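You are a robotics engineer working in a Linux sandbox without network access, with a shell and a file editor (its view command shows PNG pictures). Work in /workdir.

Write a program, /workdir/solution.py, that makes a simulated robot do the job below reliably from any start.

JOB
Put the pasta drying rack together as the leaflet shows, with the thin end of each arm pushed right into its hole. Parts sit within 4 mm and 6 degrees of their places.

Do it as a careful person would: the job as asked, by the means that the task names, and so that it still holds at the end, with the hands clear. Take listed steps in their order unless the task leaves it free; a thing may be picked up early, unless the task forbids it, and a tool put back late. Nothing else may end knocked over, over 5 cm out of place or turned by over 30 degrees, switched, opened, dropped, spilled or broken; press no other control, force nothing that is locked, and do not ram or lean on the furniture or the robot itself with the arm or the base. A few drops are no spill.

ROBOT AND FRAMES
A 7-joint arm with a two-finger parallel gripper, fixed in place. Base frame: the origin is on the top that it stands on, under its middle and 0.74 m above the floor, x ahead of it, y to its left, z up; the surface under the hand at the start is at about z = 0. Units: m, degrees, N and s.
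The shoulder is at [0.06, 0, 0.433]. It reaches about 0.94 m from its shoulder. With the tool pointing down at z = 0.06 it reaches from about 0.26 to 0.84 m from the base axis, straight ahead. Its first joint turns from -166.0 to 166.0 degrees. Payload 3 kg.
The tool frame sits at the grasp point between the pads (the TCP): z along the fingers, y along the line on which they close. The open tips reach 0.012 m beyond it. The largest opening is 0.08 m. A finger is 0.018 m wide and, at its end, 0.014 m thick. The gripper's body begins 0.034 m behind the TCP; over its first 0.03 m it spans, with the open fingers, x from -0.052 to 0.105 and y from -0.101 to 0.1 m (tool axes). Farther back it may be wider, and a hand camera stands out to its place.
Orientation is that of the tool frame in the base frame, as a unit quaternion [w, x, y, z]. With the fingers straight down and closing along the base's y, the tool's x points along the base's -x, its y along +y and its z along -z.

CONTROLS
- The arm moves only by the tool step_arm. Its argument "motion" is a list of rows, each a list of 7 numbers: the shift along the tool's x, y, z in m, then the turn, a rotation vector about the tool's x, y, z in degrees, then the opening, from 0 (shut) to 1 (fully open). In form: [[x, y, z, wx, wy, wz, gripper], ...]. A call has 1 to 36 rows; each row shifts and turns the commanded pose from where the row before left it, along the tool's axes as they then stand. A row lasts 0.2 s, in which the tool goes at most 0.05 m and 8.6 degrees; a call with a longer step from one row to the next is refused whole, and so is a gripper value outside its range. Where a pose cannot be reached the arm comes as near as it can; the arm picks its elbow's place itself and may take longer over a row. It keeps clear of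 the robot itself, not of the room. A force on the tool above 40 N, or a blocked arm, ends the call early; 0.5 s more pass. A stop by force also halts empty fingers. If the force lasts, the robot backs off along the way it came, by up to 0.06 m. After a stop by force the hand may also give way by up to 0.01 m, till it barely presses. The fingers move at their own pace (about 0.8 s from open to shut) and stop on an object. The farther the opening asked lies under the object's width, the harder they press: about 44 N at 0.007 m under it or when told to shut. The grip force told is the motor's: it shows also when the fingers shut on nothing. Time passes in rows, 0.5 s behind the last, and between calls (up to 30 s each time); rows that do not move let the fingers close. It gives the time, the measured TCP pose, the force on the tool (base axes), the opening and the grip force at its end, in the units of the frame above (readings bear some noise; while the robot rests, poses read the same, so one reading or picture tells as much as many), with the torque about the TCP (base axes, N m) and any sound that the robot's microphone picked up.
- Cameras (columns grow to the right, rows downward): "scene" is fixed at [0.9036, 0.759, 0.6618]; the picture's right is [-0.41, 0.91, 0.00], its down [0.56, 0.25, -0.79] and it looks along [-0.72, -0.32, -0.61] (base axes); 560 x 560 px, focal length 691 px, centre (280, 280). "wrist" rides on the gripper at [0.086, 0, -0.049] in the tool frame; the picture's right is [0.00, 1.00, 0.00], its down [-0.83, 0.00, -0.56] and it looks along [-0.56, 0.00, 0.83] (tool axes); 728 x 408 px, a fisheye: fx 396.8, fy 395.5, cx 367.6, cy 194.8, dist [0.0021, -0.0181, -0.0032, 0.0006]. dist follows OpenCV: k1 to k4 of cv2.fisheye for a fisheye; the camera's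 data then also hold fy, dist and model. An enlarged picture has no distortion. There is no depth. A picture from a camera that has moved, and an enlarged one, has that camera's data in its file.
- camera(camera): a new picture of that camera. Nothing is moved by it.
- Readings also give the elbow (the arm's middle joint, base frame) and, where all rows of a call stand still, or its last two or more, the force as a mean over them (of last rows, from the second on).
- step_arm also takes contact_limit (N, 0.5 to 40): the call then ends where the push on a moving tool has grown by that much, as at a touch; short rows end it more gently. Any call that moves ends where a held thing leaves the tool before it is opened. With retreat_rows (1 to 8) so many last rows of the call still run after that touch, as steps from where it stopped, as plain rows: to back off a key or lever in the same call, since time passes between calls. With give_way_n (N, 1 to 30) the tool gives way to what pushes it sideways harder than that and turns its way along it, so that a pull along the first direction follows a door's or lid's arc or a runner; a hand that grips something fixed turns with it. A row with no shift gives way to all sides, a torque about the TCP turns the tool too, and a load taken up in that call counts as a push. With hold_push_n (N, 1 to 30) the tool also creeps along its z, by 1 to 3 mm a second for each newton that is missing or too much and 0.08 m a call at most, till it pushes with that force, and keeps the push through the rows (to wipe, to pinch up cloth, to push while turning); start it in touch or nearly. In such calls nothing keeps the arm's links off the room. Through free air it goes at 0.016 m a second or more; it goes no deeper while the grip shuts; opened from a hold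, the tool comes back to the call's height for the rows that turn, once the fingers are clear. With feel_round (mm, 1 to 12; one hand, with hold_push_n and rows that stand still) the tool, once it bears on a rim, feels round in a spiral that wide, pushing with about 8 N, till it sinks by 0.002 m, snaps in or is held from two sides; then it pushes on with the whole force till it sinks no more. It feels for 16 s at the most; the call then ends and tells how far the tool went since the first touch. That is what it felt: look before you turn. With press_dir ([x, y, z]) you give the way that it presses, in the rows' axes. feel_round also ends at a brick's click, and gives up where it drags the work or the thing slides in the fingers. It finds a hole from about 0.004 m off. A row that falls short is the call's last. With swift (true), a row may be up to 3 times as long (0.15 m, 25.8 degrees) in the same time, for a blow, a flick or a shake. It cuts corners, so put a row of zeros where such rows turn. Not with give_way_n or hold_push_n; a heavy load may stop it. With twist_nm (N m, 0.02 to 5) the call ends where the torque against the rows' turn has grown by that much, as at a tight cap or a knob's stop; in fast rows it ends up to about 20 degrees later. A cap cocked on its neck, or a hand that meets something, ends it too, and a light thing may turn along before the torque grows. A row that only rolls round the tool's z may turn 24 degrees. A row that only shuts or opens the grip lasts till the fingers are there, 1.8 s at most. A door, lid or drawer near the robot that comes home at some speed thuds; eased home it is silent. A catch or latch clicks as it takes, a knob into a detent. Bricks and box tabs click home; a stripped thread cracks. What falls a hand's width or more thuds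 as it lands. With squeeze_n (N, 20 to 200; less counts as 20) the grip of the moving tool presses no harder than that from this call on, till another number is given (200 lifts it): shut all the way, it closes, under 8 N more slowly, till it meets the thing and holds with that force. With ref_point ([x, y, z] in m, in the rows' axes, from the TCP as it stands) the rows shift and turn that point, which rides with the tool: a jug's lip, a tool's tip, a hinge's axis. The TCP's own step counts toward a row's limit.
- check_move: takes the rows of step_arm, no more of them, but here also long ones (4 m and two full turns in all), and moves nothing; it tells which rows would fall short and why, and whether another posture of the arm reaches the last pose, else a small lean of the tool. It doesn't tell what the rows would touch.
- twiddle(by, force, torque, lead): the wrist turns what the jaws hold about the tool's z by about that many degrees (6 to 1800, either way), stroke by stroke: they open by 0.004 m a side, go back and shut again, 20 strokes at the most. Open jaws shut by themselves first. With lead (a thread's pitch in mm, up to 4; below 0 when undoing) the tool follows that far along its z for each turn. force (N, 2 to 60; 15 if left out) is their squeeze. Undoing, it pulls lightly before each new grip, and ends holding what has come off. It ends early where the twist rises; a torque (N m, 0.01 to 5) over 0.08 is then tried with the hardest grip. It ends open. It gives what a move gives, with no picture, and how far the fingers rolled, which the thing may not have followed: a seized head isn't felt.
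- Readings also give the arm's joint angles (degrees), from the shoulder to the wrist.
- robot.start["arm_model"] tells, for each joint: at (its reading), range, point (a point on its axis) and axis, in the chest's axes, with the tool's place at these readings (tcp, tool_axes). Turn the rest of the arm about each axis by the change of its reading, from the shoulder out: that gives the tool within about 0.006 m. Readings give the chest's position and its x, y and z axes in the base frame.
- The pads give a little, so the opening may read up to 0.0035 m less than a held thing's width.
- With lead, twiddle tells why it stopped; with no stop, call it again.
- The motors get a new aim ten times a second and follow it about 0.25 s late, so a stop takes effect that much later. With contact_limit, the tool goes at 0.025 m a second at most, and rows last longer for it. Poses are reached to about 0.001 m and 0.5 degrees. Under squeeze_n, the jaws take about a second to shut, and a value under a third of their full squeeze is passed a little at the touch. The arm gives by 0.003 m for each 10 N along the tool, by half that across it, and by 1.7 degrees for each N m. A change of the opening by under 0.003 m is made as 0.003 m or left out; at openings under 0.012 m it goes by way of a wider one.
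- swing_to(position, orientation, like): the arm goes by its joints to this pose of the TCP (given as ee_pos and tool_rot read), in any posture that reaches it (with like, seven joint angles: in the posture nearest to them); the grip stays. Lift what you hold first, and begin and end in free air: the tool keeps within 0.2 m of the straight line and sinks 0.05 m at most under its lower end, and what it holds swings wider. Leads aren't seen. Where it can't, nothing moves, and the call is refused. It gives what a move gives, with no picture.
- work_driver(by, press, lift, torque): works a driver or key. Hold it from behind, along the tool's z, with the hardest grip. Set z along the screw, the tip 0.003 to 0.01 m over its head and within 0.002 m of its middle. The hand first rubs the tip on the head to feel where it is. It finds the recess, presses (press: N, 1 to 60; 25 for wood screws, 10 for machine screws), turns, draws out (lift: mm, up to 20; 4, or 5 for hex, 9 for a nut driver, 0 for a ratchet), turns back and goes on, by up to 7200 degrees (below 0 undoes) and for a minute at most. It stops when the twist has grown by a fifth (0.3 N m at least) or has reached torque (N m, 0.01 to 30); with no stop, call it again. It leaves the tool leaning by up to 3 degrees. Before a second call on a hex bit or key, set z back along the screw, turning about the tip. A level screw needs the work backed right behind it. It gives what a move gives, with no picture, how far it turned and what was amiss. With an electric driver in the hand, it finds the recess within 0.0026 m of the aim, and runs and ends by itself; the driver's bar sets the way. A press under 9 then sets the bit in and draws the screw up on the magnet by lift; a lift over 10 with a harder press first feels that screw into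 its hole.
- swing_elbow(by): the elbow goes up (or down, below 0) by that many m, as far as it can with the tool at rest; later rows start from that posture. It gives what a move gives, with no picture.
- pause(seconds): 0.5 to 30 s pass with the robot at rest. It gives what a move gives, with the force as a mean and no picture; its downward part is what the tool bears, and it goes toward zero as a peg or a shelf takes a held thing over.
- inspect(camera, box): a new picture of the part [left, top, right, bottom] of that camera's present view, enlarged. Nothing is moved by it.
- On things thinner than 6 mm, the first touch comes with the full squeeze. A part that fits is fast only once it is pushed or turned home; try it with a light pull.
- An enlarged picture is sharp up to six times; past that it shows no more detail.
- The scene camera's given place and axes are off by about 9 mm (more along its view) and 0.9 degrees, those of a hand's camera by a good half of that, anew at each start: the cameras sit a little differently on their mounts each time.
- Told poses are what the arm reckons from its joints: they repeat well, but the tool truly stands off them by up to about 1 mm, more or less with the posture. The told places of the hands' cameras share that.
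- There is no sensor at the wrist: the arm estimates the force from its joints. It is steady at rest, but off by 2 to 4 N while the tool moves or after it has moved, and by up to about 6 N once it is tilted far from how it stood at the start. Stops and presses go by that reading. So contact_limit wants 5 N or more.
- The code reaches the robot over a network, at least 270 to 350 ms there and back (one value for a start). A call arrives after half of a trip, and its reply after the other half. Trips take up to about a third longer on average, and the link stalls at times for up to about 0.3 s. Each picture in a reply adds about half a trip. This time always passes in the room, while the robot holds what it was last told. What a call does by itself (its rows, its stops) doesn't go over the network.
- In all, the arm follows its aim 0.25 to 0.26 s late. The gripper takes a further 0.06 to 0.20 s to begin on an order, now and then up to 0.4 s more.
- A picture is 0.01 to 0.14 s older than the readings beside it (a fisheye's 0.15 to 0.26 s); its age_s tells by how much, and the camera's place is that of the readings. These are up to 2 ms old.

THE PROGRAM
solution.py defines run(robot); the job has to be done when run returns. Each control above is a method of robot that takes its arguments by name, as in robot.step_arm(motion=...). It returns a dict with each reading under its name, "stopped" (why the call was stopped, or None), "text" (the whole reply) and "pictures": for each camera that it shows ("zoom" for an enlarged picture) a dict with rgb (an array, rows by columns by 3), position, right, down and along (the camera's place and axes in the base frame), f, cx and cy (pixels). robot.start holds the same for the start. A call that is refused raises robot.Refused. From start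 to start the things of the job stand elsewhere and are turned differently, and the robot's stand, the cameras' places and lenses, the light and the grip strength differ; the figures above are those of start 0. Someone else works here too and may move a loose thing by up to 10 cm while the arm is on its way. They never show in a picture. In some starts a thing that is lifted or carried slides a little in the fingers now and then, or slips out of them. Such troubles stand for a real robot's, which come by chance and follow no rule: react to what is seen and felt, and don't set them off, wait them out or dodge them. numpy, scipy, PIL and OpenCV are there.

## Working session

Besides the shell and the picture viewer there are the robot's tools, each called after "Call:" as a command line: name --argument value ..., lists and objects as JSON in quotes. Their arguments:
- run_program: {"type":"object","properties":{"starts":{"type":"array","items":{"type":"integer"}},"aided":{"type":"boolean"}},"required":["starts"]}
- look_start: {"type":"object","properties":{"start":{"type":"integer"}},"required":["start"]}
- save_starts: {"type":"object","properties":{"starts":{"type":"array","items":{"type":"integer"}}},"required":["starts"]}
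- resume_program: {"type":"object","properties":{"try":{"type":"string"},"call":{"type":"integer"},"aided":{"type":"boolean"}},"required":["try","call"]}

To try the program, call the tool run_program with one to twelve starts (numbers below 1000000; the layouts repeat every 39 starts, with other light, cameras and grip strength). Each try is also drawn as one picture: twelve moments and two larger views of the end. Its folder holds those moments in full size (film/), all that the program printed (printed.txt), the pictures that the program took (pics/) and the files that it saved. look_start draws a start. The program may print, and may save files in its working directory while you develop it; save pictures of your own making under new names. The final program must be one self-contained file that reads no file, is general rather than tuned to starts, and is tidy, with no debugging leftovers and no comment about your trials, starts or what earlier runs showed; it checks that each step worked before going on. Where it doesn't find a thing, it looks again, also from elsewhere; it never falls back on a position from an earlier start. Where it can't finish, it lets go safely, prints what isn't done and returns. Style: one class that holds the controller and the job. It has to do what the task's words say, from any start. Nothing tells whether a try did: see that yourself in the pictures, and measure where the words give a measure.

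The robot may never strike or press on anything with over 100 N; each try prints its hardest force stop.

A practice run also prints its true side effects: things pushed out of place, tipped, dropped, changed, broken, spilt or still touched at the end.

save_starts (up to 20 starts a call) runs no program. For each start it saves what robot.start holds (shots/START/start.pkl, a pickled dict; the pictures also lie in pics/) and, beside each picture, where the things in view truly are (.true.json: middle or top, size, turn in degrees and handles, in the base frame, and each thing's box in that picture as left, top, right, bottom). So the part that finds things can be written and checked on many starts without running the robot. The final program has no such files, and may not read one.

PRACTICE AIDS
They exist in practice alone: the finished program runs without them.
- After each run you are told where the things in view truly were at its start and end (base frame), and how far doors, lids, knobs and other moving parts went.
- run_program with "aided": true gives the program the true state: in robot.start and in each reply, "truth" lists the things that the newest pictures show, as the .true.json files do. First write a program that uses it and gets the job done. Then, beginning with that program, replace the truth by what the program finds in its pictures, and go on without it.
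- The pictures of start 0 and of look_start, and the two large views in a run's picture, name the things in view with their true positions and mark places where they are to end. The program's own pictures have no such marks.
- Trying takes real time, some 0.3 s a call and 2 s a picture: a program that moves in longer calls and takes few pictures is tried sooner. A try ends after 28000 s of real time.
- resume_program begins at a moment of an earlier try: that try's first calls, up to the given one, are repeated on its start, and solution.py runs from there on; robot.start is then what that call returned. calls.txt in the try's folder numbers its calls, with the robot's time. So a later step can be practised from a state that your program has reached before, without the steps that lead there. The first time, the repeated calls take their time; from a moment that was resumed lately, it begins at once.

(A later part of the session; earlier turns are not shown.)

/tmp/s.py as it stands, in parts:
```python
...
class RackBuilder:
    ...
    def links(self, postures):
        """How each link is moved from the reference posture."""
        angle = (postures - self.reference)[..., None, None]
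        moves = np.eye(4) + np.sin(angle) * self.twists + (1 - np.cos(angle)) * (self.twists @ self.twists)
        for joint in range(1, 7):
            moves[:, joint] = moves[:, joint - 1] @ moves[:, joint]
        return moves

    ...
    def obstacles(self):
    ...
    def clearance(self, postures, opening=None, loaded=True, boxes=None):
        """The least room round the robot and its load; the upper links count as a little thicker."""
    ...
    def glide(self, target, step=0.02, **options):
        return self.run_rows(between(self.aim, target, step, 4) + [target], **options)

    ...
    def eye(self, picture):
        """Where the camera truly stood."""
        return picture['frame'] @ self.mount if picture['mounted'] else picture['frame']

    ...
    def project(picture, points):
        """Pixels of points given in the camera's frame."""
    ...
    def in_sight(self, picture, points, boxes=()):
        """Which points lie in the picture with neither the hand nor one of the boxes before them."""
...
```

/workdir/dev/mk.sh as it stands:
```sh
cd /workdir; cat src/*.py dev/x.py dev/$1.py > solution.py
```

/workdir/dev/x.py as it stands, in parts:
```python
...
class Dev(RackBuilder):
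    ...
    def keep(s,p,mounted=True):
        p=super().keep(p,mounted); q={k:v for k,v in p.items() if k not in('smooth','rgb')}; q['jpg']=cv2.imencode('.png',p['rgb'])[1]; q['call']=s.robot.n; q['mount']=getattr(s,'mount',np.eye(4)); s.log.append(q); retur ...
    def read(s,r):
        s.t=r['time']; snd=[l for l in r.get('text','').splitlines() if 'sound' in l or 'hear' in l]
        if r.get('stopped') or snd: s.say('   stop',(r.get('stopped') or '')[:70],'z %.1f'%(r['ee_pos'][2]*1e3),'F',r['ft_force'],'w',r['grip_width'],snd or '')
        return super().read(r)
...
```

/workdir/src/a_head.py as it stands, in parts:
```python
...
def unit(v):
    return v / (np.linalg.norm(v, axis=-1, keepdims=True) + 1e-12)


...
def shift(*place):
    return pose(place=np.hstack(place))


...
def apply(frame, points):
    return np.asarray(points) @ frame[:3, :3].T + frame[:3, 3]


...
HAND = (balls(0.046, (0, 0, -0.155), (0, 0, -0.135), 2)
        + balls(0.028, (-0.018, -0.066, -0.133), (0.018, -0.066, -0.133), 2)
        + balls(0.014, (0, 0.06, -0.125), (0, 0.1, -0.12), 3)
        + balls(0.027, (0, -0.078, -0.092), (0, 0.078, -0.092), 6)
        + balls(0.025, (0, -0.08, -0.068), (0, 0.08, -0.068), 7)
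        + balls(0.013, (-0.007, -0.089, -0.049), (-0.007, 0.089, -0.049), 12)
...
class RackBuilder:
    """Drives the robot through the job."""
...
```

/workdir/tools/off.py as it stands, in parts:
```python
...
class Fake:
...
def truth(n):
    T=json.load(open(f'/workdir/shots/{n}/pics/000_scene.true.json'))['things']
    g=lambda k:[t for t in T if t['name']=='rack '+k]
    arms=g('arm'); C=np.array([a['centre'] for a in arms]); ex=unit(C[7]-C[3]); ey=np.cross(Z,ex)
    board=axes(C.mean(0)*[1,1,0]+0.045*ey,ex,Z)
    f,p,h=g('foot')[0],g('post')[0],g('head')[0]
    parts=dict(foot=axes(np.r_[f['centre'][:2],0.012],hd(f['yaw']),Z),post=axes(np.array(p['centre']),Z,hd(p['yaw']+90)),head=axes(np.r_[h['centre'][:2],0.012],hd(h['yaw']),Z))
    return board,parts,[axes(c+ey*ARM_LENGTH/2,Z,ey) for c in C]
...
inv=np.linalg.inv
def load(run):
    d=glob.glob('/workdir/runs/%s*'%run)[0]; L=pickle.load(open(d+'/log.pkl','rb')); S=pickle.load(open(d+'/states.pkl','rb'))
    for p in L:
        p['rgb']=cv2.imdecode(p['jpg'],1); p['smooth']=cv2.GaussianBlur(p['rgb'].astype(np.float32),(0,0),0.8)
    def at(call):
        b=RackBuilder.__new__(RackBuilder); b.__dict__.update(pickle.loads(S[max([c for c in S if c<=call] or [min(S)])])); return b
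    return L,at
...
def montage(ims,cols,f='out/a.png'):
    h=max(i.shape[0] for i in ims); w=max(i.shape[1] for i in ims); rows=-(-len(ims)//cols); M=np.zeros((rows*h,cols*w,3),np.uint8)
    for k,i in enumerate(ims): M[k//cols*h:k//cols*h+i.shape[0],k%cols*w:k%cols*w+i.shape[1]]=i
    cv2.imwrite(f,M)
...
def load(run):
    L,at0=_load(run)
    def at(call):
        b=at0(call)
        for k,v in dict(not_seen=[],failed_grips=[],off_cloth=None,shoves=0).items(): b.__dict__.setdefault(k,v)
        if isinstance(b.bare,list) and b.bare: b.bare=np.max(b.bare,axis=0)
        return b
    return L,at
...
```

```bash
cd /workdir && cat > tools/b2.py <<'E'
exec(open('tools/off.py').read())
import os
for n in sorted(int(x) for x in os.listdir('shots')):
    if n<int(sys.argv[1]): continue
    b=RackBuilder(Fake(n))
    try: b.board=truth(n)[0]
    except Exception: pass
    r=[round(float(b.clearance(b.joints[None],boxes=[box])[0]),3) for box in b.obstacles()]
    print(n,n%39,np.degrees(b.joints).round(),b.tool[:3,3],np.round(b.robot.start['elbow'],2),'mast',r[2],'min',min(r),int(np.argmin(r)),b.clearance(b.joints[None]))
E
python3 tools/b2.py 0; python3 - <<'E'
exec(open('/workdir/tools/off.py').read())
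b=RackBuilder(Fake(207)); p=b.keep(b.robot.start['pictures']['scene'],mounted=False)
im=cv2.resize(p['rgb'][...,::-1],None,fx=1.6,fy=1.6)
def dot(P,c,r=2):
    q=b.project(p,apply(inv(b.eye(p)),np.array(P,float)))*1.6
    cv2.circle(im,tuple(int(v) for v in q),int(r),c,1)
for z in np.arange(0,1.0,0.02): dot((-0.165,0.15,z),(0,255,0))
moves=b.links(b.joints[None])[0]
for j,row in b.link_balls.items():
    for c in row:
        P=apply(moves[j],c[:3]); d=np.hypot(P[0]+0.165,P[1]-0.15)-c[3]
        if d<0.1: print(j,P,c[3],round(d,3))
hand=np.array(HAND); P=apply(b.tool,hand[:,:3]); d=np.hypot(P[:,0]+0.165,P[:,1]-0.15)-hand[:,3]; print('hand',d.min(),P[d.argmin()])
cv2.imwrite('/workdir/out/a.png',im)
E
```

```text
0 0 [ 73. -20.  13. 153.   6.  46.  81.] [0.091 0.393 0.344] [ 0.03 -0.02  0.76] mast 0.061 min 0.061 2 [0.029]
1 1 [  0.  -8.   3. 150.   1.  38.   3.] [0.485 0.023 0.3  ] [0.1  0.   0.76] mast 0.109 min 0.109 2 [0.051]
2 2 [ 59.  -5.   3. 137.   0.  48.  61.] [0.29  0.425 0.352] [0.08 0.05 0.75] mast 0.085 min 0.085 2 [0.085]
3 3 [ 14.   0.   0. 141.   0.  38.  14.] [0.522 0.114 0.291] [0.14 0.02 0.75] mast 0.136 min 0.136 2 [0.087]
4 4 [ 43.   1.   0. 132.   0.  47.  43.] [0.436 0.352 0.341] [0.12 0.06 0.75] mast 0.126 min 0.126 2 [0.111]
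5 5 [ 40. -10.   2. 153.   0.  37.  41.] [0.367 0.271 0.296] [0.08 0.02 0.76] mast 0.094 min 0.094 2 [0.04]
6 6 [ 64.  -8.   2. 146.   0.  42.  66.] [0.238 0.409 0.319] [0.07 0.04 0.76] mast 0.08 min 0.08 2 [0.064]
7 7 [ 15. -18. -44. 146. -16.  48. -16.] [ 0.44  -0.205  0.345] [ 0.04 -0.06  0.75] mast 0.097 min 0.097 2 [0.055]
8 8 [ 27.  -3. -29. 148.  -2.  34.  -0.] [ 0.501 -0.015  0.275] [ 0.13 -0.01  0.75] mast 0.13 min 0.13 2 [0.065]
9 9 [  8. -14. -25. 148.  -8.  46. -10.] [ 0.47 -0.12  0.34] [ 0.06 -0.04  0.76] mast 0.098 min 0.098 2 [0.052]
10 10 [ 52.  -6.   2. 151.   0.  35.  54.] [0.305 0.344 0.281] [0.09 0.04 0.76] mast 0.091 min 0.066 4 [0.051]
11 11 [ 11. -16.   1. 154.   0.  42.  12.] [0.451 0.081 0.321] [ 0.05 -0.    0.76] mast 0.096 min 0.096 2 [0.031]
12 12 [ 85.   4.   1. 136.  -0.  41.  86.] [0.098 0.503 0.299] [0.07 0.1  0.74] mast 0.054 min 0.054 2 [0.054]
13 13 [-60.   2.  -0. 134.   0.  44. -60.] [ 0.31 -0.44  0.32] [ 0.11 -0.08  0.75] mast 0.139 min 0.139 2 [0.106]
14 14 [ 73. -19.   1. 154.   1.  45.  74.] [0.167 0.379 0.339] [ 0.05 -0.02  0.76] mast 0.098 min 0.098 2 [0.028]
15 15 [ -3. -20.   0. 151.   0.  48.  -3.] [ 0.46  -0.023  0.358] [0.03 0.   0.76] mast 0.075 min 0.075 2 [0.035]
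16 16 [ 25.   8.   0. 136.  -0.  35.  26.] [0.516 0.217 0.261] [0.18 0.05 0.73] mast 0.145 min 0.021 4 [0.021]
17 17 [ 23.  -7. -30. 151.  -6.  36.  -3.] [ 0.482 -0.054  0.283] [ 0.1  -0.03  0.75] mast 0.121 min 0.121 2 [0.053]
18 18 [ 35.  -2.   2. 149.   0.  33.  37.] [0.407 0.263 0.267] [0.12 0.04 0.75] mast 0.124 min 0.124 2 [0.062]
19 19 [ 28. -12.   2. 147.   1.  46.  29.] [0.435 0.214 0.342] [0.07 0.01 0.76] mast 0.096 min 0.096 2 [0.055]
20 20 [ 31.   2.   0. 134.   0.  44.  31.] [0.493 0.265 0.318] [0.14 0.05 0.75] mast 0.137 min 0.137 2 [0.107]
21 21 [-76.  -9.  -1. 154.  -0.  35. -76.] [ 0.154 -0.396  0.284] [ 0.07 -0.03  0.76] mast 0.11 min 0.11 2 [0.039]
22 22 [ 36.  -7.   3. 139.   0.  48.  39.] [0.427 0.299 0.353] [0.09 0.03 0.76] mast 0.106 min 0.106 2 [0.083]
23 23 [-32. -11.  -0. 155.  -0.  36. -32.] [ 0.4   -0.213  0.292] [ 0.08 -0.01  0.76] mast 0.092 min 0.092 2 [0.035]
24 24 [ 67. -10.   1. 151.   0.  38.  68.] [0.218 0.389 0.301] [0.07 0.03 0.76] mast 0.081 min 0.081 2 [0.047]
25 25 [ 55. -22.  48. 156.  24.  41.  82.] [-0.006  0.38   0.3  ] [-0.03 -0.02  0.75] mast -0.02 min -0.02 2 [-0.02]
26 26 [-71.  -1.  -2. 132.  -0.  49. -73.] [ 0.205 -0.488  0.356] [ 0.08 -0.07  0.75] mast 0.131 min 0.131 2 [0.107]
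27 27 [ 50.  -0.   1. 131.   0.  49.  51.] [0.382 0.401 0.353] [0.11 0.06 0.75] mast 0.108 min 0.108 2 [0.108]
28 28 [ 19.  -8.   2. 150.   1.  38.  22.] [0.458 0.16  0.299] [0.1  0.02 0.76] mast 0.118 min 0.118 2 [0.054]
29 29 [ 53.   7.   1. 136.  -0.  37.  54.] [0.358 0.407 0.272] [0.13 0.1  0.74] mast 0.122 min 0.082 4 [0.082]
30 30 [ 18.  -7.   3. 150.   1.  37.  20.] [0.461 0.152 0.291] [0.1  0.02 0.76] mast 0.12 min 0.12 2 [0.054]
31 31 [-57.   4.  -1. 135.   0.  41. -58.] [ 0.327 -0.431  0.3  ] [ 0.11 -0.09  0.74] mast 0.143 min 0.143 2 [0.108]
32 32 [ 41. -12.   2. 142.   0.  49.  43.] [0.388 0.308 0.362] [0.07 0.01 0.76] mast 0.09 min 0.09 2 [0.068]
33 33 [ 72.  -6.   3. 143.   1.  43.  75.] [0.176 0.444 0.328] [0.07 0.05 0.76] mast 0.073 min 0.073 2 [0.073]
34 34 [ 60. -16.   3. 148.   1.  48.  62.] [0.253 0.374 0.354] [ 0.05 -0.    0.76] mast 0.083 min 0.083 2 [0.048]
35 35 [ 59.  -1.   1. 146.   0.  35.  60.] [0.286 0.392 0.276] [0.1  0.07 0.75] mast 0.092 min 0.092 2 [0.073]
36 36 [ 23. -11.   2. 141.   0.  50.  25.] [0.473 0.191 0.37 ] [0.08 0.01 0.76] mast 0.105 min 0.105 2 [0.072]
37 37 [ 76.  -0.   1. 136.   0.  44.  76.] [0.178 0.48  0.321] [0.08 0.08 0.75] mast 0.07 min 0.07 2 [0.07]
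38 38 [  7.  -2.   2. 141.   0.  42.   9.] [0.528 0.073 0.313] [0.13 0.01 0.75] mast 0.128 min 0.128 2 [0.084]
39 0 [ 66.  -7.  26. 148.   5.  39.  88.] [0.048 0.44  0.3  ] [0.04 0.05 0.76] mast 0.056 min 0.056 2 [0.056]
207 12 [ 53. -52.  64. 157.  51.  64.  76.] [-0.086  0.325  0.33 ] [-0.14 -0.13  0.66] mast -0.076 min -0.076 2 [-0.076]
3 [-0.167  0.004  0.655] 0.06 0.086
4 [-0.158  0.039  0.638] 0.058 0.053
4 [-0.166  0.069  0.625] 0.058 0.023
4 [-0.174  0.098  0.612] 0.058 -0.006
4 [-0.211  0.136  0.598] 0.036 0.012
4 [-0.21   0.163  0.585] 0.036 0.011
4 [-0.209  0.191  0.572] 0.036 0.024
4 [-0.208  0.218  0.559] 0.036 0.045
4 [-0.185  0.259  0.537] 0.053 0.058
4 [-0.161  0.253  0.537] 0.053 0.05
4 [-0.136  0.247  0.537] 0.053 0.048
5 [-0.103  0.238  0.537] 0.053 0.055
5 [-0.097  0.267  0.537] 0.053 0.082
hand 0.09667602624246259 [-0.104  0.259  0.463]
```

Call:
look_start --start 207

```text
time: 0.0
ee_pos: [-0.086, 0.325, 0.3304]
tool_rot: [0.0, 0.0, 1.0, 0.001]
ft_force: [0.0, 0.0, 0.0]
torque: [0.0, 0.0, 0.0]
grip_width: 0.0799
gripper_force: 0.0
joint angles: [52.5, -51.5, 63.9, 156.7, 51.3, 64.1, 75.7]
elbow: [-0.1351, -0.1331, 0.658]
chest position: [-0.0, -0.0001, 0.433]
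chest axes: [[1.0, 0.0002, 0.0], [-0.0002, 1.0, 0.0], [0.0, 0.0, 1.0]]
pictures: runs/050_start207/pics/000_scene.png, runs/050_start207/pics/000_wrist.png
```

View /workdir/out/a.png

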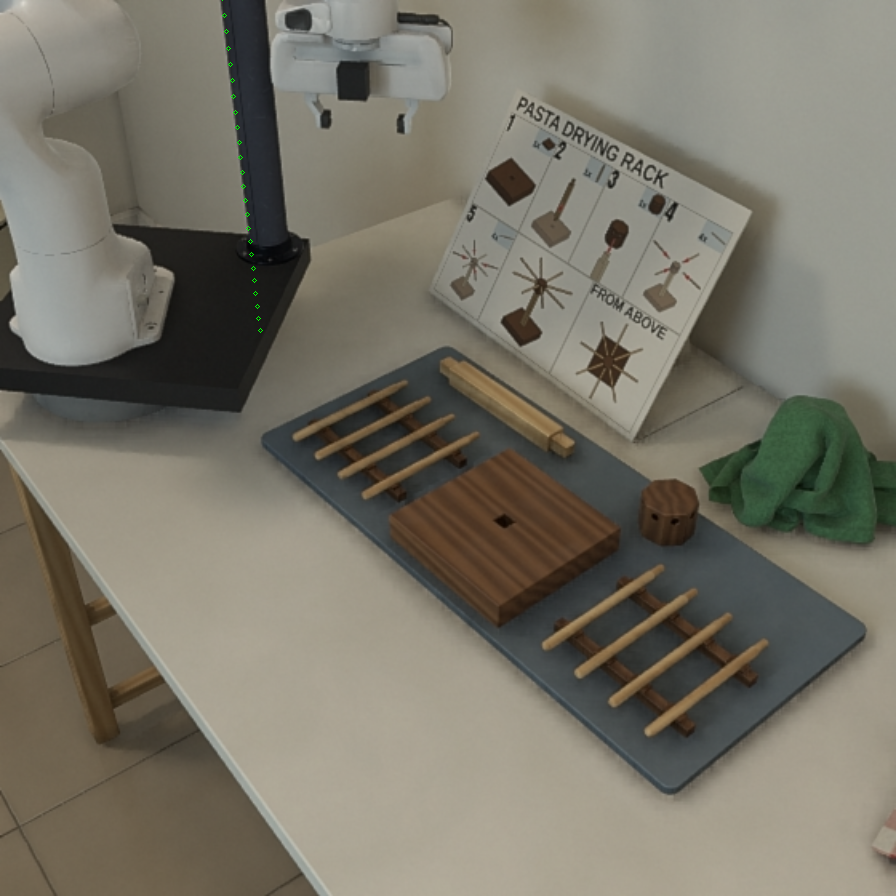

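```bash
cd /workdir && cat > tools/b3.py <<'E'
exec(open('/workdir/tools/off.py').read())
import os
# which scene cameras see the mast highest
rows=[]
for n in sorted(int(x) for x in os.listdir('shots')):
    b=RackBuilder(Fake(n)); p=b.keep(b.robot.start['pictures']['scene'],mounted=False)
    zs=np.arange(0,1.5,0.02); P=np.c_[zs*0-0.165,zs*0+0.15,zs]; ok=b.in_sight(p,P)
    rows.append((zs[ok].max() if ok.any() else -1,n))
print(sorted(rows)[::-1][:12])
E
python3 tools/b3.py; ls runs/04[67]*/film | head -20
```

```text
[(np.float64(0.6), 13), (np.float64(0.58), 5), (np.float64(0.56), 15), (np.float64(0.54), 36), (np.float64(0.52), 16), (np.float64(0.44), 207), (np.float64(0.44), 34), (np.float64(0.38), 2), (np.float64(0.36), 32), (np.float64(0.36), 27), (np.float64(0.36), 22), (np.float64(0.36), 6)]
runs/046_start109/film:
00_0s.png
01_17s.png
02_45s.png
03_87s.png
04_110s.png
05_149s.png
06_188s.png
07_243s.png
08_311s.png
09_440s.png
10_548s.png
11_652s.png

runs/046_start110/film:
00_0s.png
01_17s.png
02_51s.png
03_82s.png
04_104s.png
```

```bash
cd /workdir && cat > tools/b4.py <<'E'
exec(open('/workdir/tools/off.py').read())
ims=[]
for n in (13,5,15,36,16,34):
    b=RackBuilder(Fake(n)); p=b.keep(b.robot.start['pictures']['scene'],mounted=False)
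    im=p['rgb'][...,::-1].copy()
    for z in np.arange(0,1.0,0.1):
        q=b.project(p,apply(inv(b.eye(p)),np.array((-0.165,0.15,z))))
        cv2.circle(im,tuple(int(v) for v in q),2,(0,255,0),-1); cv2.putText(im,'%.1f'%z,(int(q[0])+6,int(q[1])),0,0.4,(0,255,255),1)
    ims.append(im)
montage(ims,3)
E
python3 tools/b4.py
```

```text
(no output)
```

View /workdir/out/a.png

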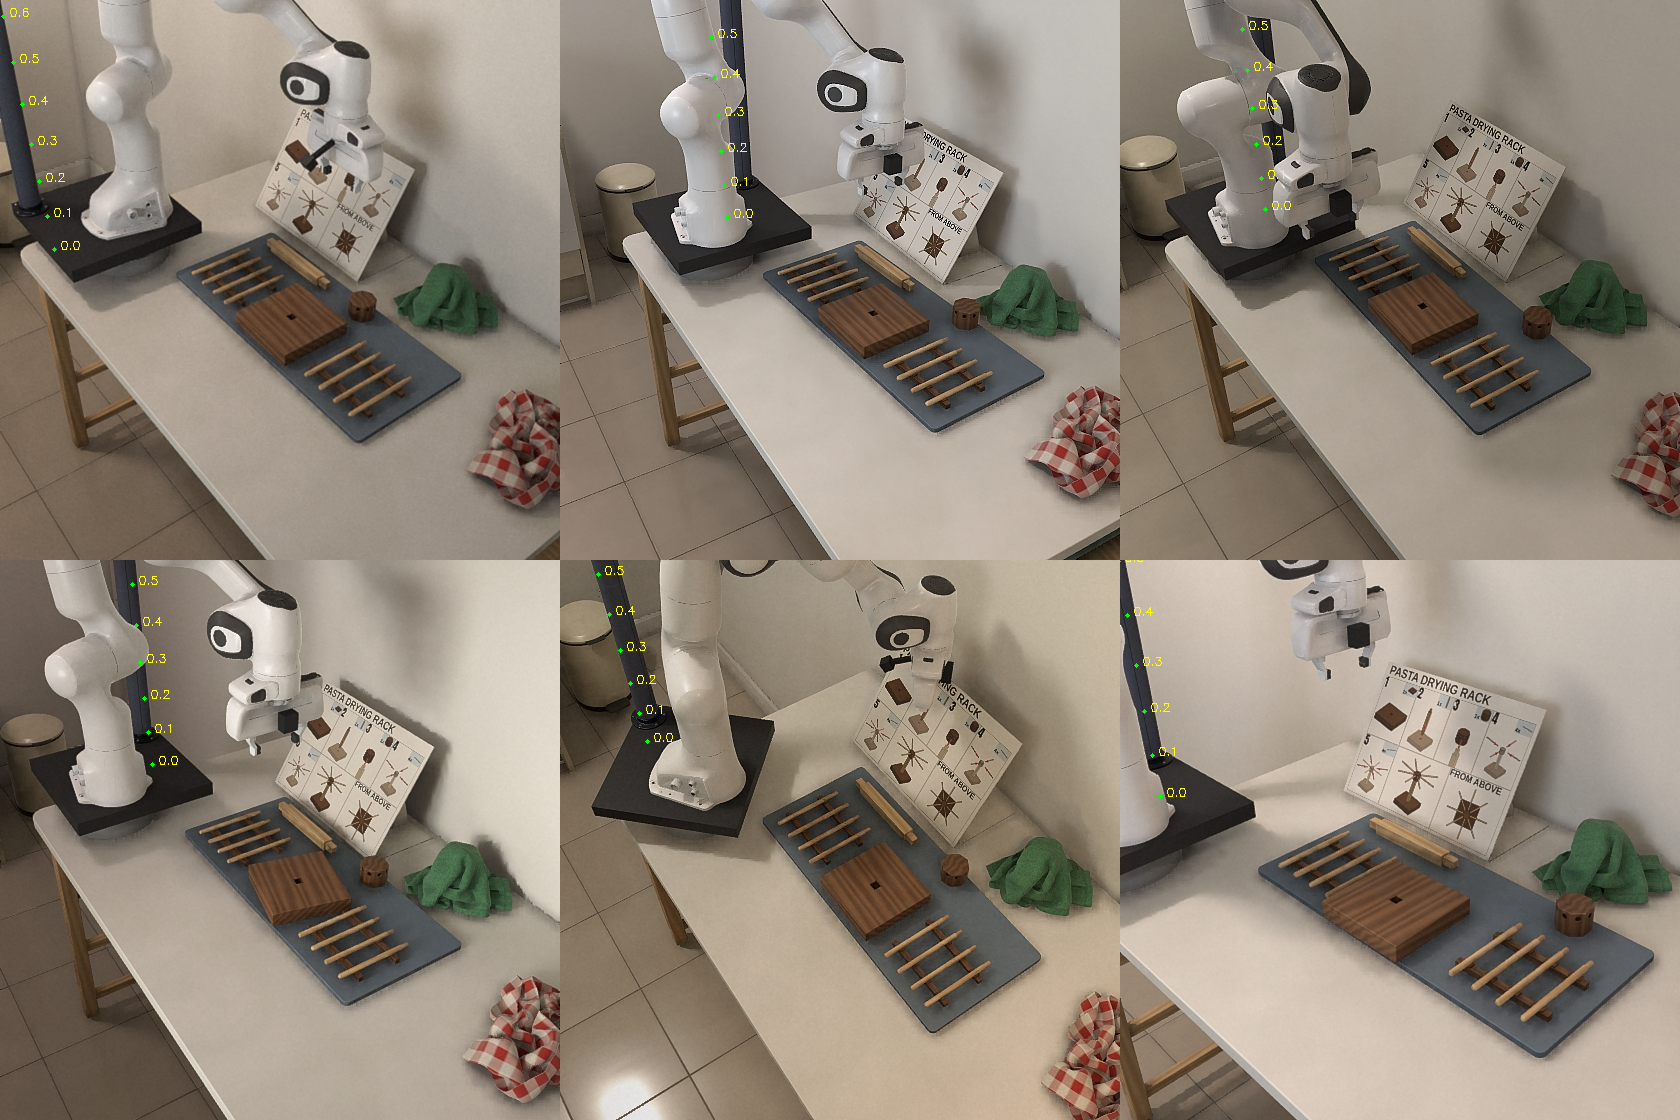

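Call:
save_starts --starts '[402,441,480,519,558,597,636,415,454,493,532,571,610,429,468,507,427,466,404,423]'

```text
shots/402: start.pkl, pics/000_scene.true.json, pics/000_wrist.true.json
shots/441: start.pkl, pics/000_scene.true.json, pics/000_wrist.true.json
shots/480: start.pkl, pics/000_scene.true.json, pics/000_wrist.true.json
shots/519: start.pkl, pics/000_scene.true.json, pics/000_wrist.true.json
shots/558: start.pkl, pics/000_scene.true.json, pics/000_wrist.true.json
shots/597: start.pkl, pics/000_scene.true.json, pics/000_wrist.true.json
shots/636: start.pkl, pics/000_scene.true.json, pics/000_wrist.true.json
shots/415: start.pkl, pics/000_scene.true.json, pics/000_wrist.true.json
shots/454: start.pkl, pics/000_scene.true.json, pics/000_wrist.true.json
shots/493: start.pkl, pics/000_scene.true.json, pics/000_wrist.true.json
shots/532: start.pkl, pics/000_scene.true.json, pics/000_wrist.true.json
shots/571: start.pkl, pics/000_scene.true.json, pics/000_wrist.true.json
shots/610: start.pkl, pics/000_scene.true.json, pics/000_wrist.true.json
shots/429: start.pkl, pics/000_scene.true.json, pics/000_wrist.true.json
shots/468: start.pkl, pics/000_scene.true.json, pics/000_wrist.true.json
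shots/507: start.pkl, pics/000_scene.true.json, pics/000_wrist.true.json
shots/427: start.pkl, pics/000_scene.true.json, pics/000_wrist.true.json
shots/466: start.pkl, pics/000_scene.true.json, pics/000_wrist.true.json
shots/404: start.pkl, pics/000_scene.true.json, pics/000_wrist.true.json
shots/423: start.pkl, pics/000_scene.true.json, pics/000_wrist.true.json
```

```bash
cd /workdir && python3 tools/b2.py 400; cat > tools/b5.py <<'E'
exec(open('/workdir/tools/off.py').read())
import os
res=[]
for d in sorted(glob.glob('runs/0[2-4]*_start*/states.pkl')):
    try:
        S=pickle.load(open(d,'rb'))
        if 0 not in S: continue
        b=RackBuilder.__new__(RackBuilder); b.__dict__.update(pickle.loads(S[0])); b.board=None
        r=b.clearance(b.joints[None],boxes=[(shift(-0.165, 0.15, 0.7), (0, 0, 0.7), 0.06)])[0]
        res.append((round(float(r),3),d.split('/')[1],np.degrees(b.joints).round().tolist()))
    except Exception as e: print(d,e)
print(len(res)); [print(r) for r in sorted(res)[:10]]
E
python3 tools/b5.py
```

```text
402 12 [ 68.  -1.   1. 147.   0.  34.  69.] [0.221 0.417 0.27 ] [0.09 0.07 0.75] mast 0.079 min 0.079 2 [0.07]
404 14 [ 96. -20.  15. 150.   7.  50. 106.] [-0.083  0.381  0.363] [ 0.04 -0.03  0.76] mast -0.04 min -0.04 2 [-0.04]
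415 25 [ 11. -16.   2. 146.   1.  50.  12.] [0.476 0.095 0.37 ] [0.05 0.   0.76] mast 0.093 min 0.093 2 [0.053]
423 33 [ 19.  -5.   4. 150.   1.  35.  22.] [0.458 0.161 0.279] [0.11 0.02 0.76] mast 0.124 min 0.124 2 [0.056]
427 37 [ 60.  -2.   1. 146.   0.  36.  62.] [0.274 0.4   0.283] [0.09 0.06 0.75] mast 0.088 min 0.088 2 [0.073]
429 0 [ 98.   4.  -1. 133.   0.  42.  97.] [-0.001  0.512  0.308] [0.05 0.11 0.74] mast 0.036 min 0.036 2 [0.036]
441 12 [ 48. -49.  74. 158.  59.  58.  73.] [-0.088  0.324  0.281] [-0.15 -0.11  0.66] mast -0.085 min -0.085 2 [-0.085]
454 25 [ 87.   4.   0. 129.   0.  47.  87.] [0.089 0.528 0.332] [0.07 0.1  0.74] mast 0.051 min 0.051 2 [0.051]
466 37 [ 26.   1.   0. 134.   0.  44.  26.] [0.514 0.222 0.324] [0.14 0.04 0.75] mast 0.137 min 0.137 2 [0.105]
468 0 [ 57. -10.  36. 149.   9.  40.  86.] [0.041 0.432 0.305] [0.03 0.04 0.76] mast 0.051 min 0.051 2 [0.051]
480 12 [ 90.   5.  -0. 131.   0.  44.  90.] [0.06  0.523 0.312] [0.06 0.11 0.74] mast 0.045 min 0.045 2 [0.045]
493 25 [ 58. -22.  42. 152.  20.  46.  83.] [0.001 0.397 0.333] [-0.02 -0.02  0.75] mast -0.009 min -0.009 2 [-0.009]
507 0 [ 55. -10.   2. 141.   1.  49.  57.] [0.305 0.388 0.359] [0.07 0.03 0.76] mast 0.084 min 0.084 2 [0.074]
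519 12 [130.  13. -23. 130.   8.  39. 101.] [-0.09   0.516  0.27 ] [-0.01  0.13  0.72] mast -0.017 min -0.017 2 [-0.017]
532 25 [107.   9. -14. 130.   3.  41.  91.] [0.034 0.531 0.291] [0.04 0.13 0.73] mast 0.025 min 0.025 2 [0.025]
558 12 [ 72. -11.   2. 142.   0.  49.  73.] [0.189 0.434 0.363] [0.06 0.02 0.76] mast 0.081 min 0.081 2 [0.07]
571 25 [122.  10. -23. 130.   6.  40.  94.] [-0.016  0.526  0.285] [0.02 0.13 0.73] mast 0.005 min 0.005 2 [0.005]
597 12 [ 71.  -7.   3. 148.   1.  40.  73.] [0.181 0.421 0.306] [0.07 0.04 0.76] mast 0.075 min 0.075 2 [0.06]
610 25 [127.  14. -27. 126.  10.  42.  94.] [-0.037  0.542  0.282] [0.   0.14 0.72] mast -0.015 min -0.015 2 [-0.015]
636 12 [ 55. -10.   2. 156.   1.  34.  56.] [0.277 0.33  0.279] [0.07 0.02 0.76] mast 0.084 min 0.084 2 [0.031]
105
(-0.024, '046_start111', [53.0, -20.0, 51.0, 149.0, 22.0, 45.0, 87.0])
(-0.02, '021_start25', [55.0, -22.0, 48.0, 156.0, 24.0, 41.0, 82.0])
(-0.02, '022_start25', [55.0, -22.0, 48.0, 156.0, 24.0, 41.0, 82.0])
(-0.007, '034_start43', [128.0, 11.0, -22.0, 127.0, 6.0, 43.0, 101.0])
(-0.005, '047_start123', [56.0, -13.0, 49.0, 151.0, 16.0, 38.0, 92.0])
(0.005, '023_start45', [58.0, -12.0, 45.0, 139.0, 11.0, 50.0, 95.0])
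(0.037, '038_start90', [103.0, 3.0, -3.0, 137.0, 0.0, 40.0, 99.0])
(0.045, '039_start105', [-10.0, -28.0, -0.0, 157.0, -0.0, 51.0, -11.0])
(0.051, '023_start44', [26.0, -29.0, 3.0, 158.0, 2.0, 51.0, 28.0])
(0.052, '031_start57', [88.0, -1.0, 8.0, 133.0, 0.0, 48.0, 96.0])
```

```bash
cd /workdir && cat > tools/b6.py <<'E'
exec(open('/workdir/tools/off.py').read())
ims=[]
for n in (207,441,404):
    b=RackBuilder(Fake(n))
    for cam in ('scene','wrist'):
        p=b.keep(b.robot.start['pictures'][cam],mounted=cam=='wrist')
        im=p['rgb'][...,::-1].copy()
        for z in np.arange(0.1,1.0,0.05):
          for (x,y),c in (((-0.165,0.15),(0,255,0)),((-0.19,0.19),(0,0,255))):
            v=apply(inv(b.eye(p)),np.array((x,y,z)))
            if v[2]>0.02:
                q=b.project(p,v); cv2.circle(im,tuple(int(v) for v in q),2,c,-1)
        ims.append(im)
montage(ims[::2]+ims[1::2],3)
E
python3 tools/b6.py; cat > dev/mast.py <<'E'

def run(robot):
    b=Dev(robot)
    print(b.tool[:3,3],np.degrees(b.joints).round())
    for k in range(8):
        way=unit(np.array([-0.19,0.15,0])-b.aim[:3,3]*[1,1,0])
        ok=b.glide(shift(0.02*way)@b.aim,0.004,contact_limit=7)
        r=robot.pause(seconds=0.5)
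        hand=np.array(HAND); P=apply(b.tool,hand[:,:3]); d=np.hypot(P[:,0]+0.18,P[:,1]-0.17)-hand[:,3]
        print(ok,b.tool[:3,3].round(3),np.degrees(b.joints).round(),r['ft_force'],r['elbow'],'hand to axis %.3f'%d.min())
        if not ok: print(b.lines[-1:]); break
    robot.camera(camera='scene')
E
sh dev/mk.sh mast
```

```text
(no output)
```

View /workdir/out/a.png

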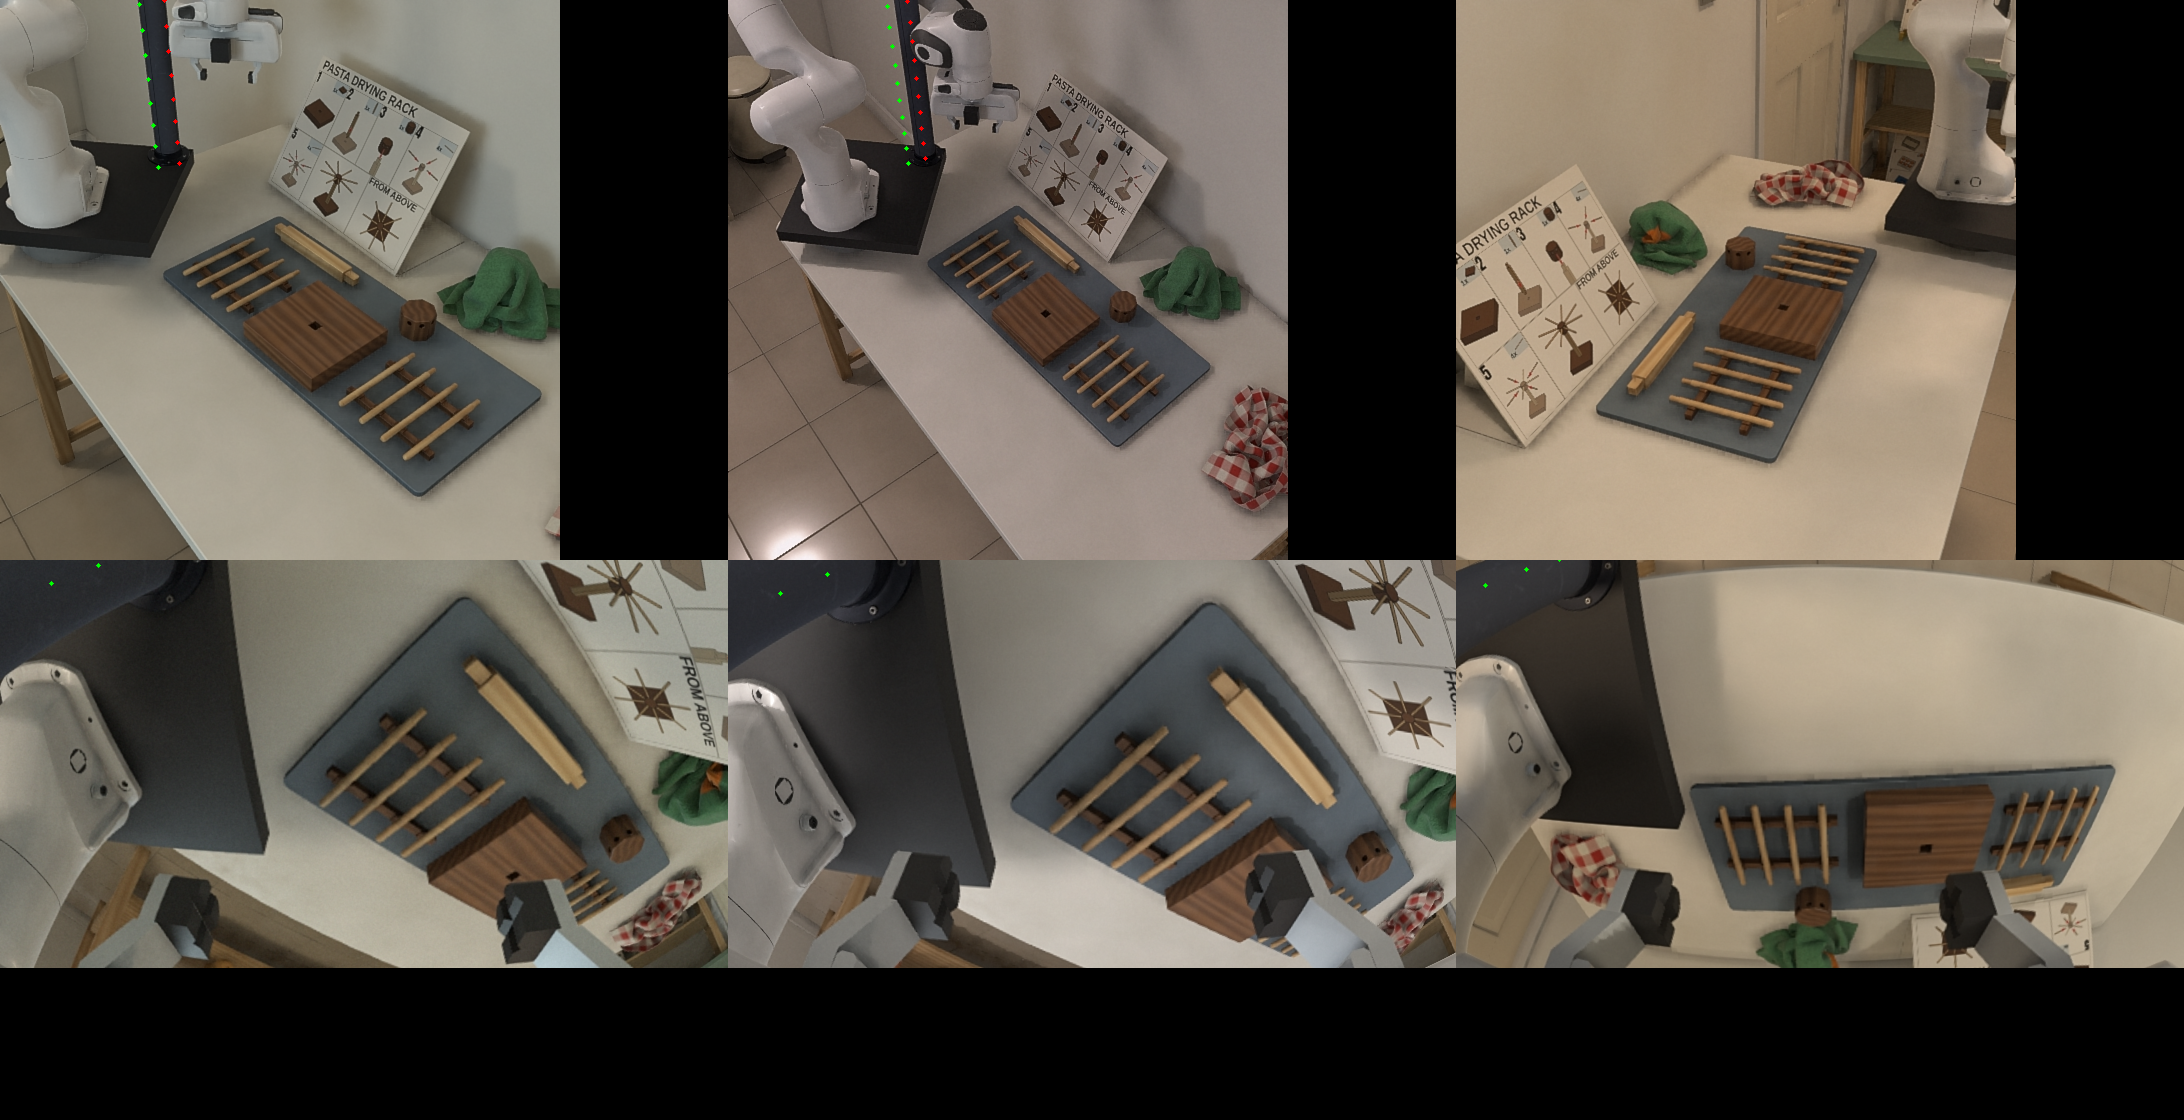

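Call:
run_program --starts '[207,404]' --aided true

```text
start 207: the program ran to its end; ended at 4 s after 3 calls; force stops 0; side effects: none; picture: runs/052_start207/film.png
truly, at the start (base frame, m): rack foot middle [0.26, 0.536, 0.029], turned 49.0 degrees; rack post middle [0.031, 0.509, 0.025], turned 135.0 degrees; rack head middle [0.209, 0.709, 0.036], turned -122.0 degrees; rack arm middle [0.161, 0.43, 0.029], turned -41.0 degrees; rack arm middle [0.132, 0.396, 0.029], turned -41.0 degrees; rack arm middle [0.102, 0.362, 0.029], turned -41.0 degrees; rack arm middle [0.073, 0.328, 0.029], turned -41.0 degrees; rack arm middle [0.352, 0.649, 0.029], turned -41.0 degrees; rack arm middle [0.381, 0.683, 0.029], turned -41.0 degrees; rack arm middle [0.411, 0.717, 0.029], turned -41.0 degrees; rack arm middle [0.44, 0.751, 0.029], turned -41.0 degrees; drying rack leaflet middle [-0.163, 0.587, 0.133], turned 45.0 degrees
truly, at the end (base frame, m): rack foot middle [0.26, 0.536, 0.029], turned 49.0 degrees; rack post middle [0.031, 0.509, 0.025], turned 135.0 degrees; rack head middle [0.209, 0.709, 0.036], turned -122.0 degrees; rack arm middle [0.161, 0.43, 0.029], turned -41.0 degrees; rack arm middle [0.132, 0.396, 0.029], turned -41.0 degrees; rack arm middle [0.102, 0.362, 0.029], turned -41.0 degrees; rack arm middle [0.073, 0.328, 0.029], turned -41.0 degrees; rack arm middle [0.352, 0.649, 0.029], turned -41.0 degrees; rack arm middle [0.381, 0.683, 0.029], turned -41.0 degrees; rack arm middle [0.411, 0.717, 0.029], turned -41.0 degrees; rack arm middle [0.44, 0.751, 0.029], turned -41.0 degrees; drying rack leaflet middle [-0.163, 0.587, 0.133], turned 45.0 degrees
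[-0.09  0.33  0.33] [ 53. -52.  64. 157.  51.  64.  76.]
False [-0.09  0.32  0.33] [ 47. -66.  69. 156.  61.  76.  70.] [-0.5, 1.4, 1.2] [-0.185, -0.148, 0.59] hand to axis 0.081
[]

start 404: the program ran to its end; ended at 7 s after 5 calls; force stops 0; side effects: none; picture: runs/052_start404/film.png
truly, at the start (base frame, m): rack foot middle [0.242, 0.535, 0.029], turned -87.0 degrees; rack post middle [0.389, 0.712, 0.025], turned 2.0 degrees; rack head middle [0.4, 0.372, 0.036], turned -75.0 degrees; rack arm middle [0.24, 0.679, 0.029], turned -177.0 degrees; rack arm middle [0.238, 0.724, 0.029], turned -177.0 degrees; rack arm middle [0.236, 0.769, 0.029], turned -177.0 degrees; rack arm middle [0.234, 0.814, 0.029], turned -177.0 degrees; rack arm middle [0.254, 0.39, 0.029], turned -177.0 degrees; rack arm middle [0.256, 0.345, 0.029], turned -177.0 degrees; rack arm middle [0.258, 0.3, 0.029], turned -177.0 degrees; rack arm middle [0.26, 0.255, 0.029], turned -177.0 degrees
truly, at the end (base frame, m): rack foot middle [0.242, 0.535, 0.029], turned -87.0 degrees; rack post middle [0.389, 0.712, 0.025], turned 2.0 degrees; rack head middle [0.4, 0.372, 0.036], turned -75.0 degrees; rack arm middle [0.24, 0.679, 0.029], turned -177.0 degrees; rack arm middle [0.238, 0.724, 0.029], turned -177.0 degrees; rack arm middle [0.236, 0.769, 0.029], turned -177.0 degrees; rack arm middle [0.234, 0.814, 0.029], turned -177.0 degrees; rack arm middle [0.254, 0.39, 0.029], turned -177.0 degrees; rack arm middle [0.256, 0.345, 0.029], turned -177.0 degrees; rack arm middle [0.258, 0.3, 0.029], turned -177.0 degrees; rack arm middle [0.26, 0.255, 0.029], turned -177.0 degrees
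[-0.08  0.38  0.36] [ 96. -20.  15. 150.   7.  50. 106.]
True [-0.09  0.36  0.36] [115. -22.  -2. 152.  -1.  50. 113.] [-0.8, -0.2, -1.0] [0.0802, -0.035, 0.7571] hand to axis 0.118
False [-0.09  0.36  0.36] [115. -22.  -2. 152.  -1.  50. 114.] [-1.0, 0.9, -1.5] [0.0799, -0.0359, 0.757] hand to axis 0.116
[]
```

```bash
cd /workdir && cat > tools/b7.py <<'E'
exec(open('/workdir/tools/off.py').read())
import os
ims=[]
for n in (441,493,25,519):
    b=RackBuilder(Fake(n)); p=b.keep(b.robot.start['pictures']['scene'],mounted=False)
    k=2.4; im=cv2.resize(p['rgb'][...,::-1],None,fx=k,fy=k,interpolation=cv2.INTER_CUBIC)
    moves=b.links(b.joints[None])[0]
    for j,row in b.link_balls.items():
        for c in row:
            v=apply(inv(b.eye(p)),apply(moves[j],c[:3])); q=b.project(p,v)*k
            cv2.circle(im,tuple(int(x) for x in q),int(c[3]/v[2]*p['f']*k),[(0,255,0),(255,0,0),(0,0,255),(0,255,255)][j-2],1)
    ims.append(im[:600,:800])
montage(ims,2)
E
python3 tools/b7.py
```

```text
(no output)
```

View /workdir/out/a.png

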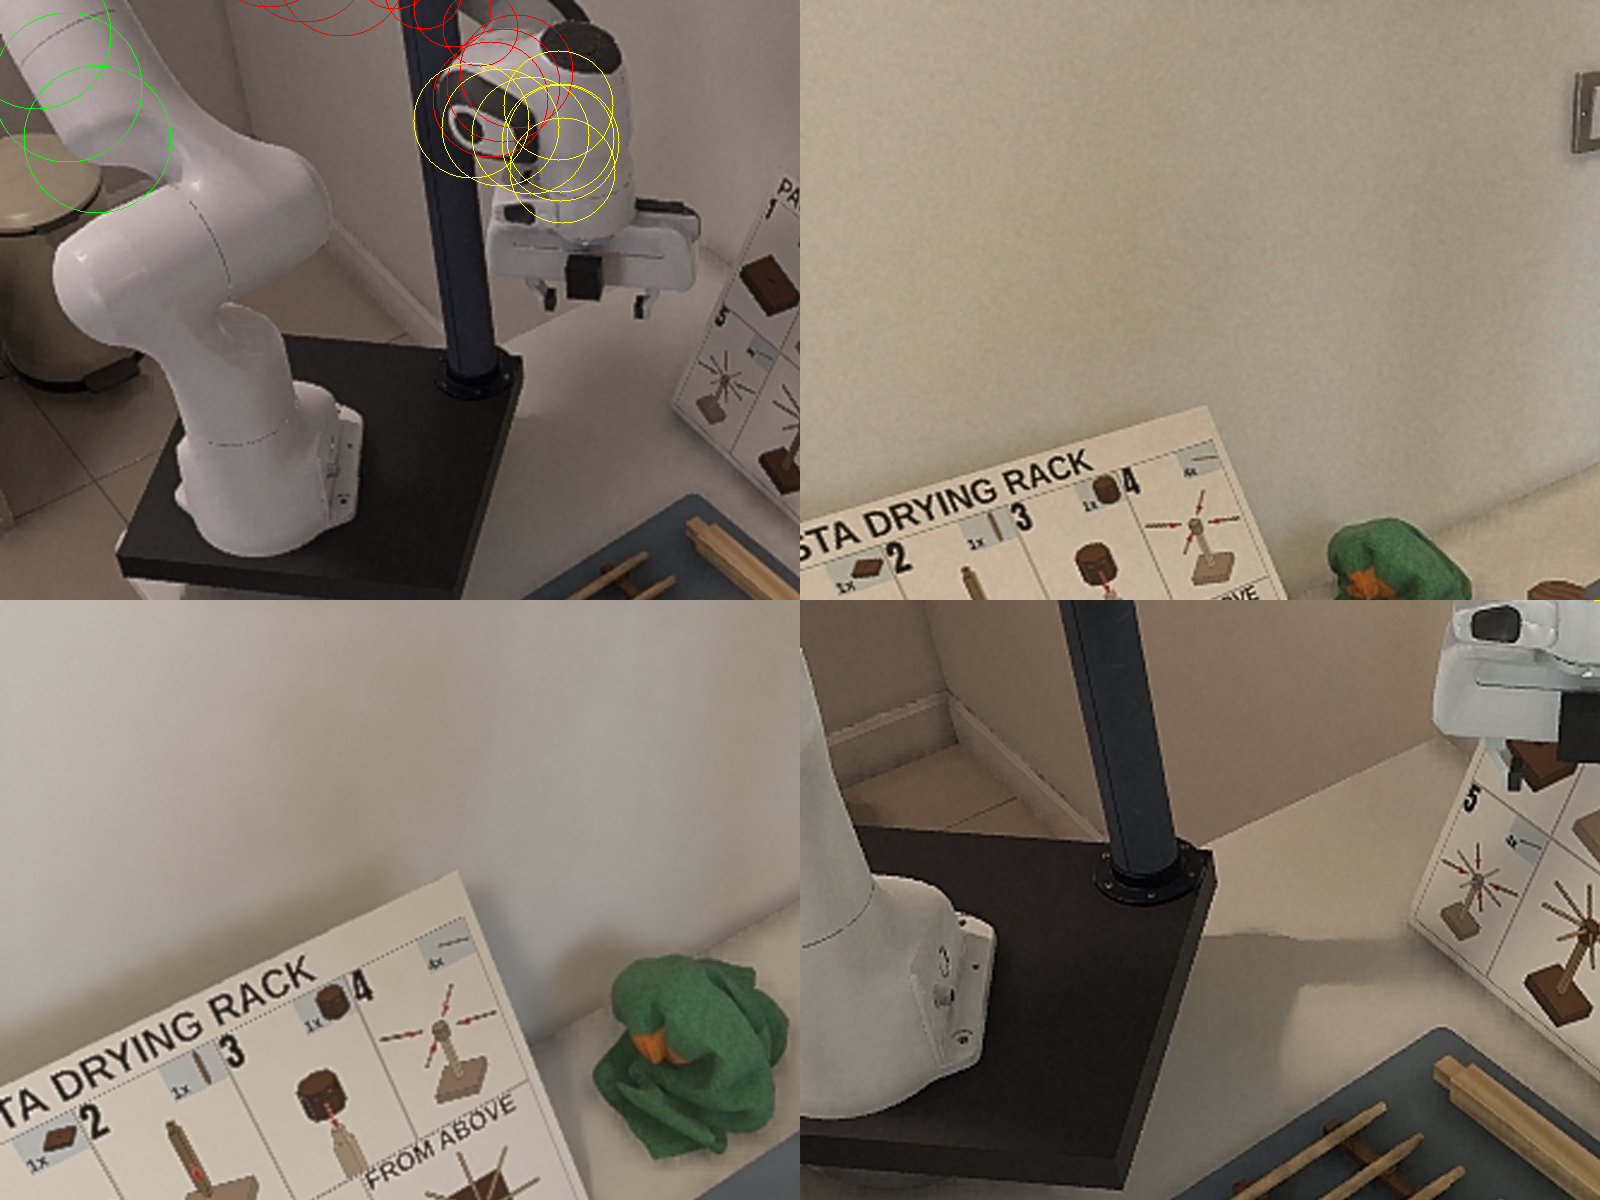

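```bash
cd /workdir && cat > tools/b8.py <<'E'
exec(open('/workdir/tools/off.py').read())
import os
from scipy.optimize import least_squares
obs=[]
for n in sorted(int(x) for x in os.listdir('shots')):
    b=RackBuilder(Fake(n))
    for cam in ('scene','wrist'):
        p=b.keep(b.robot.start['pictures'][cam],mounted=cam=='wrist'); eye=b.eye(p)[:3,3]
        c=np.array([-0.16,0.165,0]); d=unit((c-eye)*[1,1,0]); side=np.cross(Z,d)
        ss=np.arange(-0.09,0.09,0.001); zs=np.arange(0.16,0.42,0.01) if cam=='scene' else np.arange(0.14,0.26,0.005)
        P=c+ss[None,:,None]*side+zs[:,None,None]*Z
        ok=b.in_sight(p,P.reshape(-1,3)).reshape(len(zs),-1)
        px=np.float32(b.project(p,apply(inv(b.eye(p)),P))); col=cv2.remap(p['smooth'],px[...,0],px[...,1],cv2.INTER_LINEAR)
        dark=(col.mean(2)<80)&(col[...,2]>col[...,0]*1.08)&ok
        E=[]
        for r,o in zip(dark,ok):
            i=np.flatnonzero(r)
            if len(i)>35 and len(i)>0.85*np.ptp(i) and i[0]>1 and i[-1]<len(r)-2 and o[i[0]-2] and o[i[-1]+2]: E.append((ss[i[0]],ss[i[-1]]))
        if len(E)>6:
            e=np.median(E,axis=0); print(n,cam,eye.round(2),e.round(3),round(e[1]-e[0],3))
            if e[1]-e[0]>0.05: obs.append((eye,c+side*e.mean()))
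def res(x): return [np.cross(unit((q-e)*[1,1,0]),np.r_[x,0]-q)[2] for e,q in obs]
r=least_squares(res,[-0.16,0.165],loss='soft_l1',f_scale=0.01); print(r.x,np.round(r.fun,3))
E
python3 tools/b8.py
```

```text
0 scene [0.9  0.76 0.66] [-0.004  0.039] 0.043
2 scene [ 1.11 -0.27  0.67] [-0.019  0.021] 0.04
5 scene [ 1.63 -0.57  1.03] [-0.054 -0.011] 0.043
13 scene [-0.68 -1.49  1.15] [0.014 0.052] 0.038
19 scene [ 1.07 -0.24  0.73] [-0.022  0.024] 0.046
27 scene [ 1.45 -0.19  0.86] [-0.019  0.024] 0.043
32 scene [ 1.15 -0.36  1.09] [-0.022  0.022] 0.044
36 scene [ 1.61 -0.53  1.09] [0.018 0.053] 0.035
207 scene [1.22 0.63 0.94] [-0.03   0.012] 0.042
441 scene [1.28 0.62 1.46] [-0.05  -0.012] 0.038
468 scene [0.9  0.56 0.75] [-0.024  0.022] 0.047
480 scene [1.14 0.52 1.06] [-0.006  0.033] 0.039
507 scene [0.75 0.72 0.85] [-0.019  0.02 ] 0.039
558 scene [1.02 0.55 0.63] [-0.02   0.023] 0.043
[-0.16   0.165] []
```

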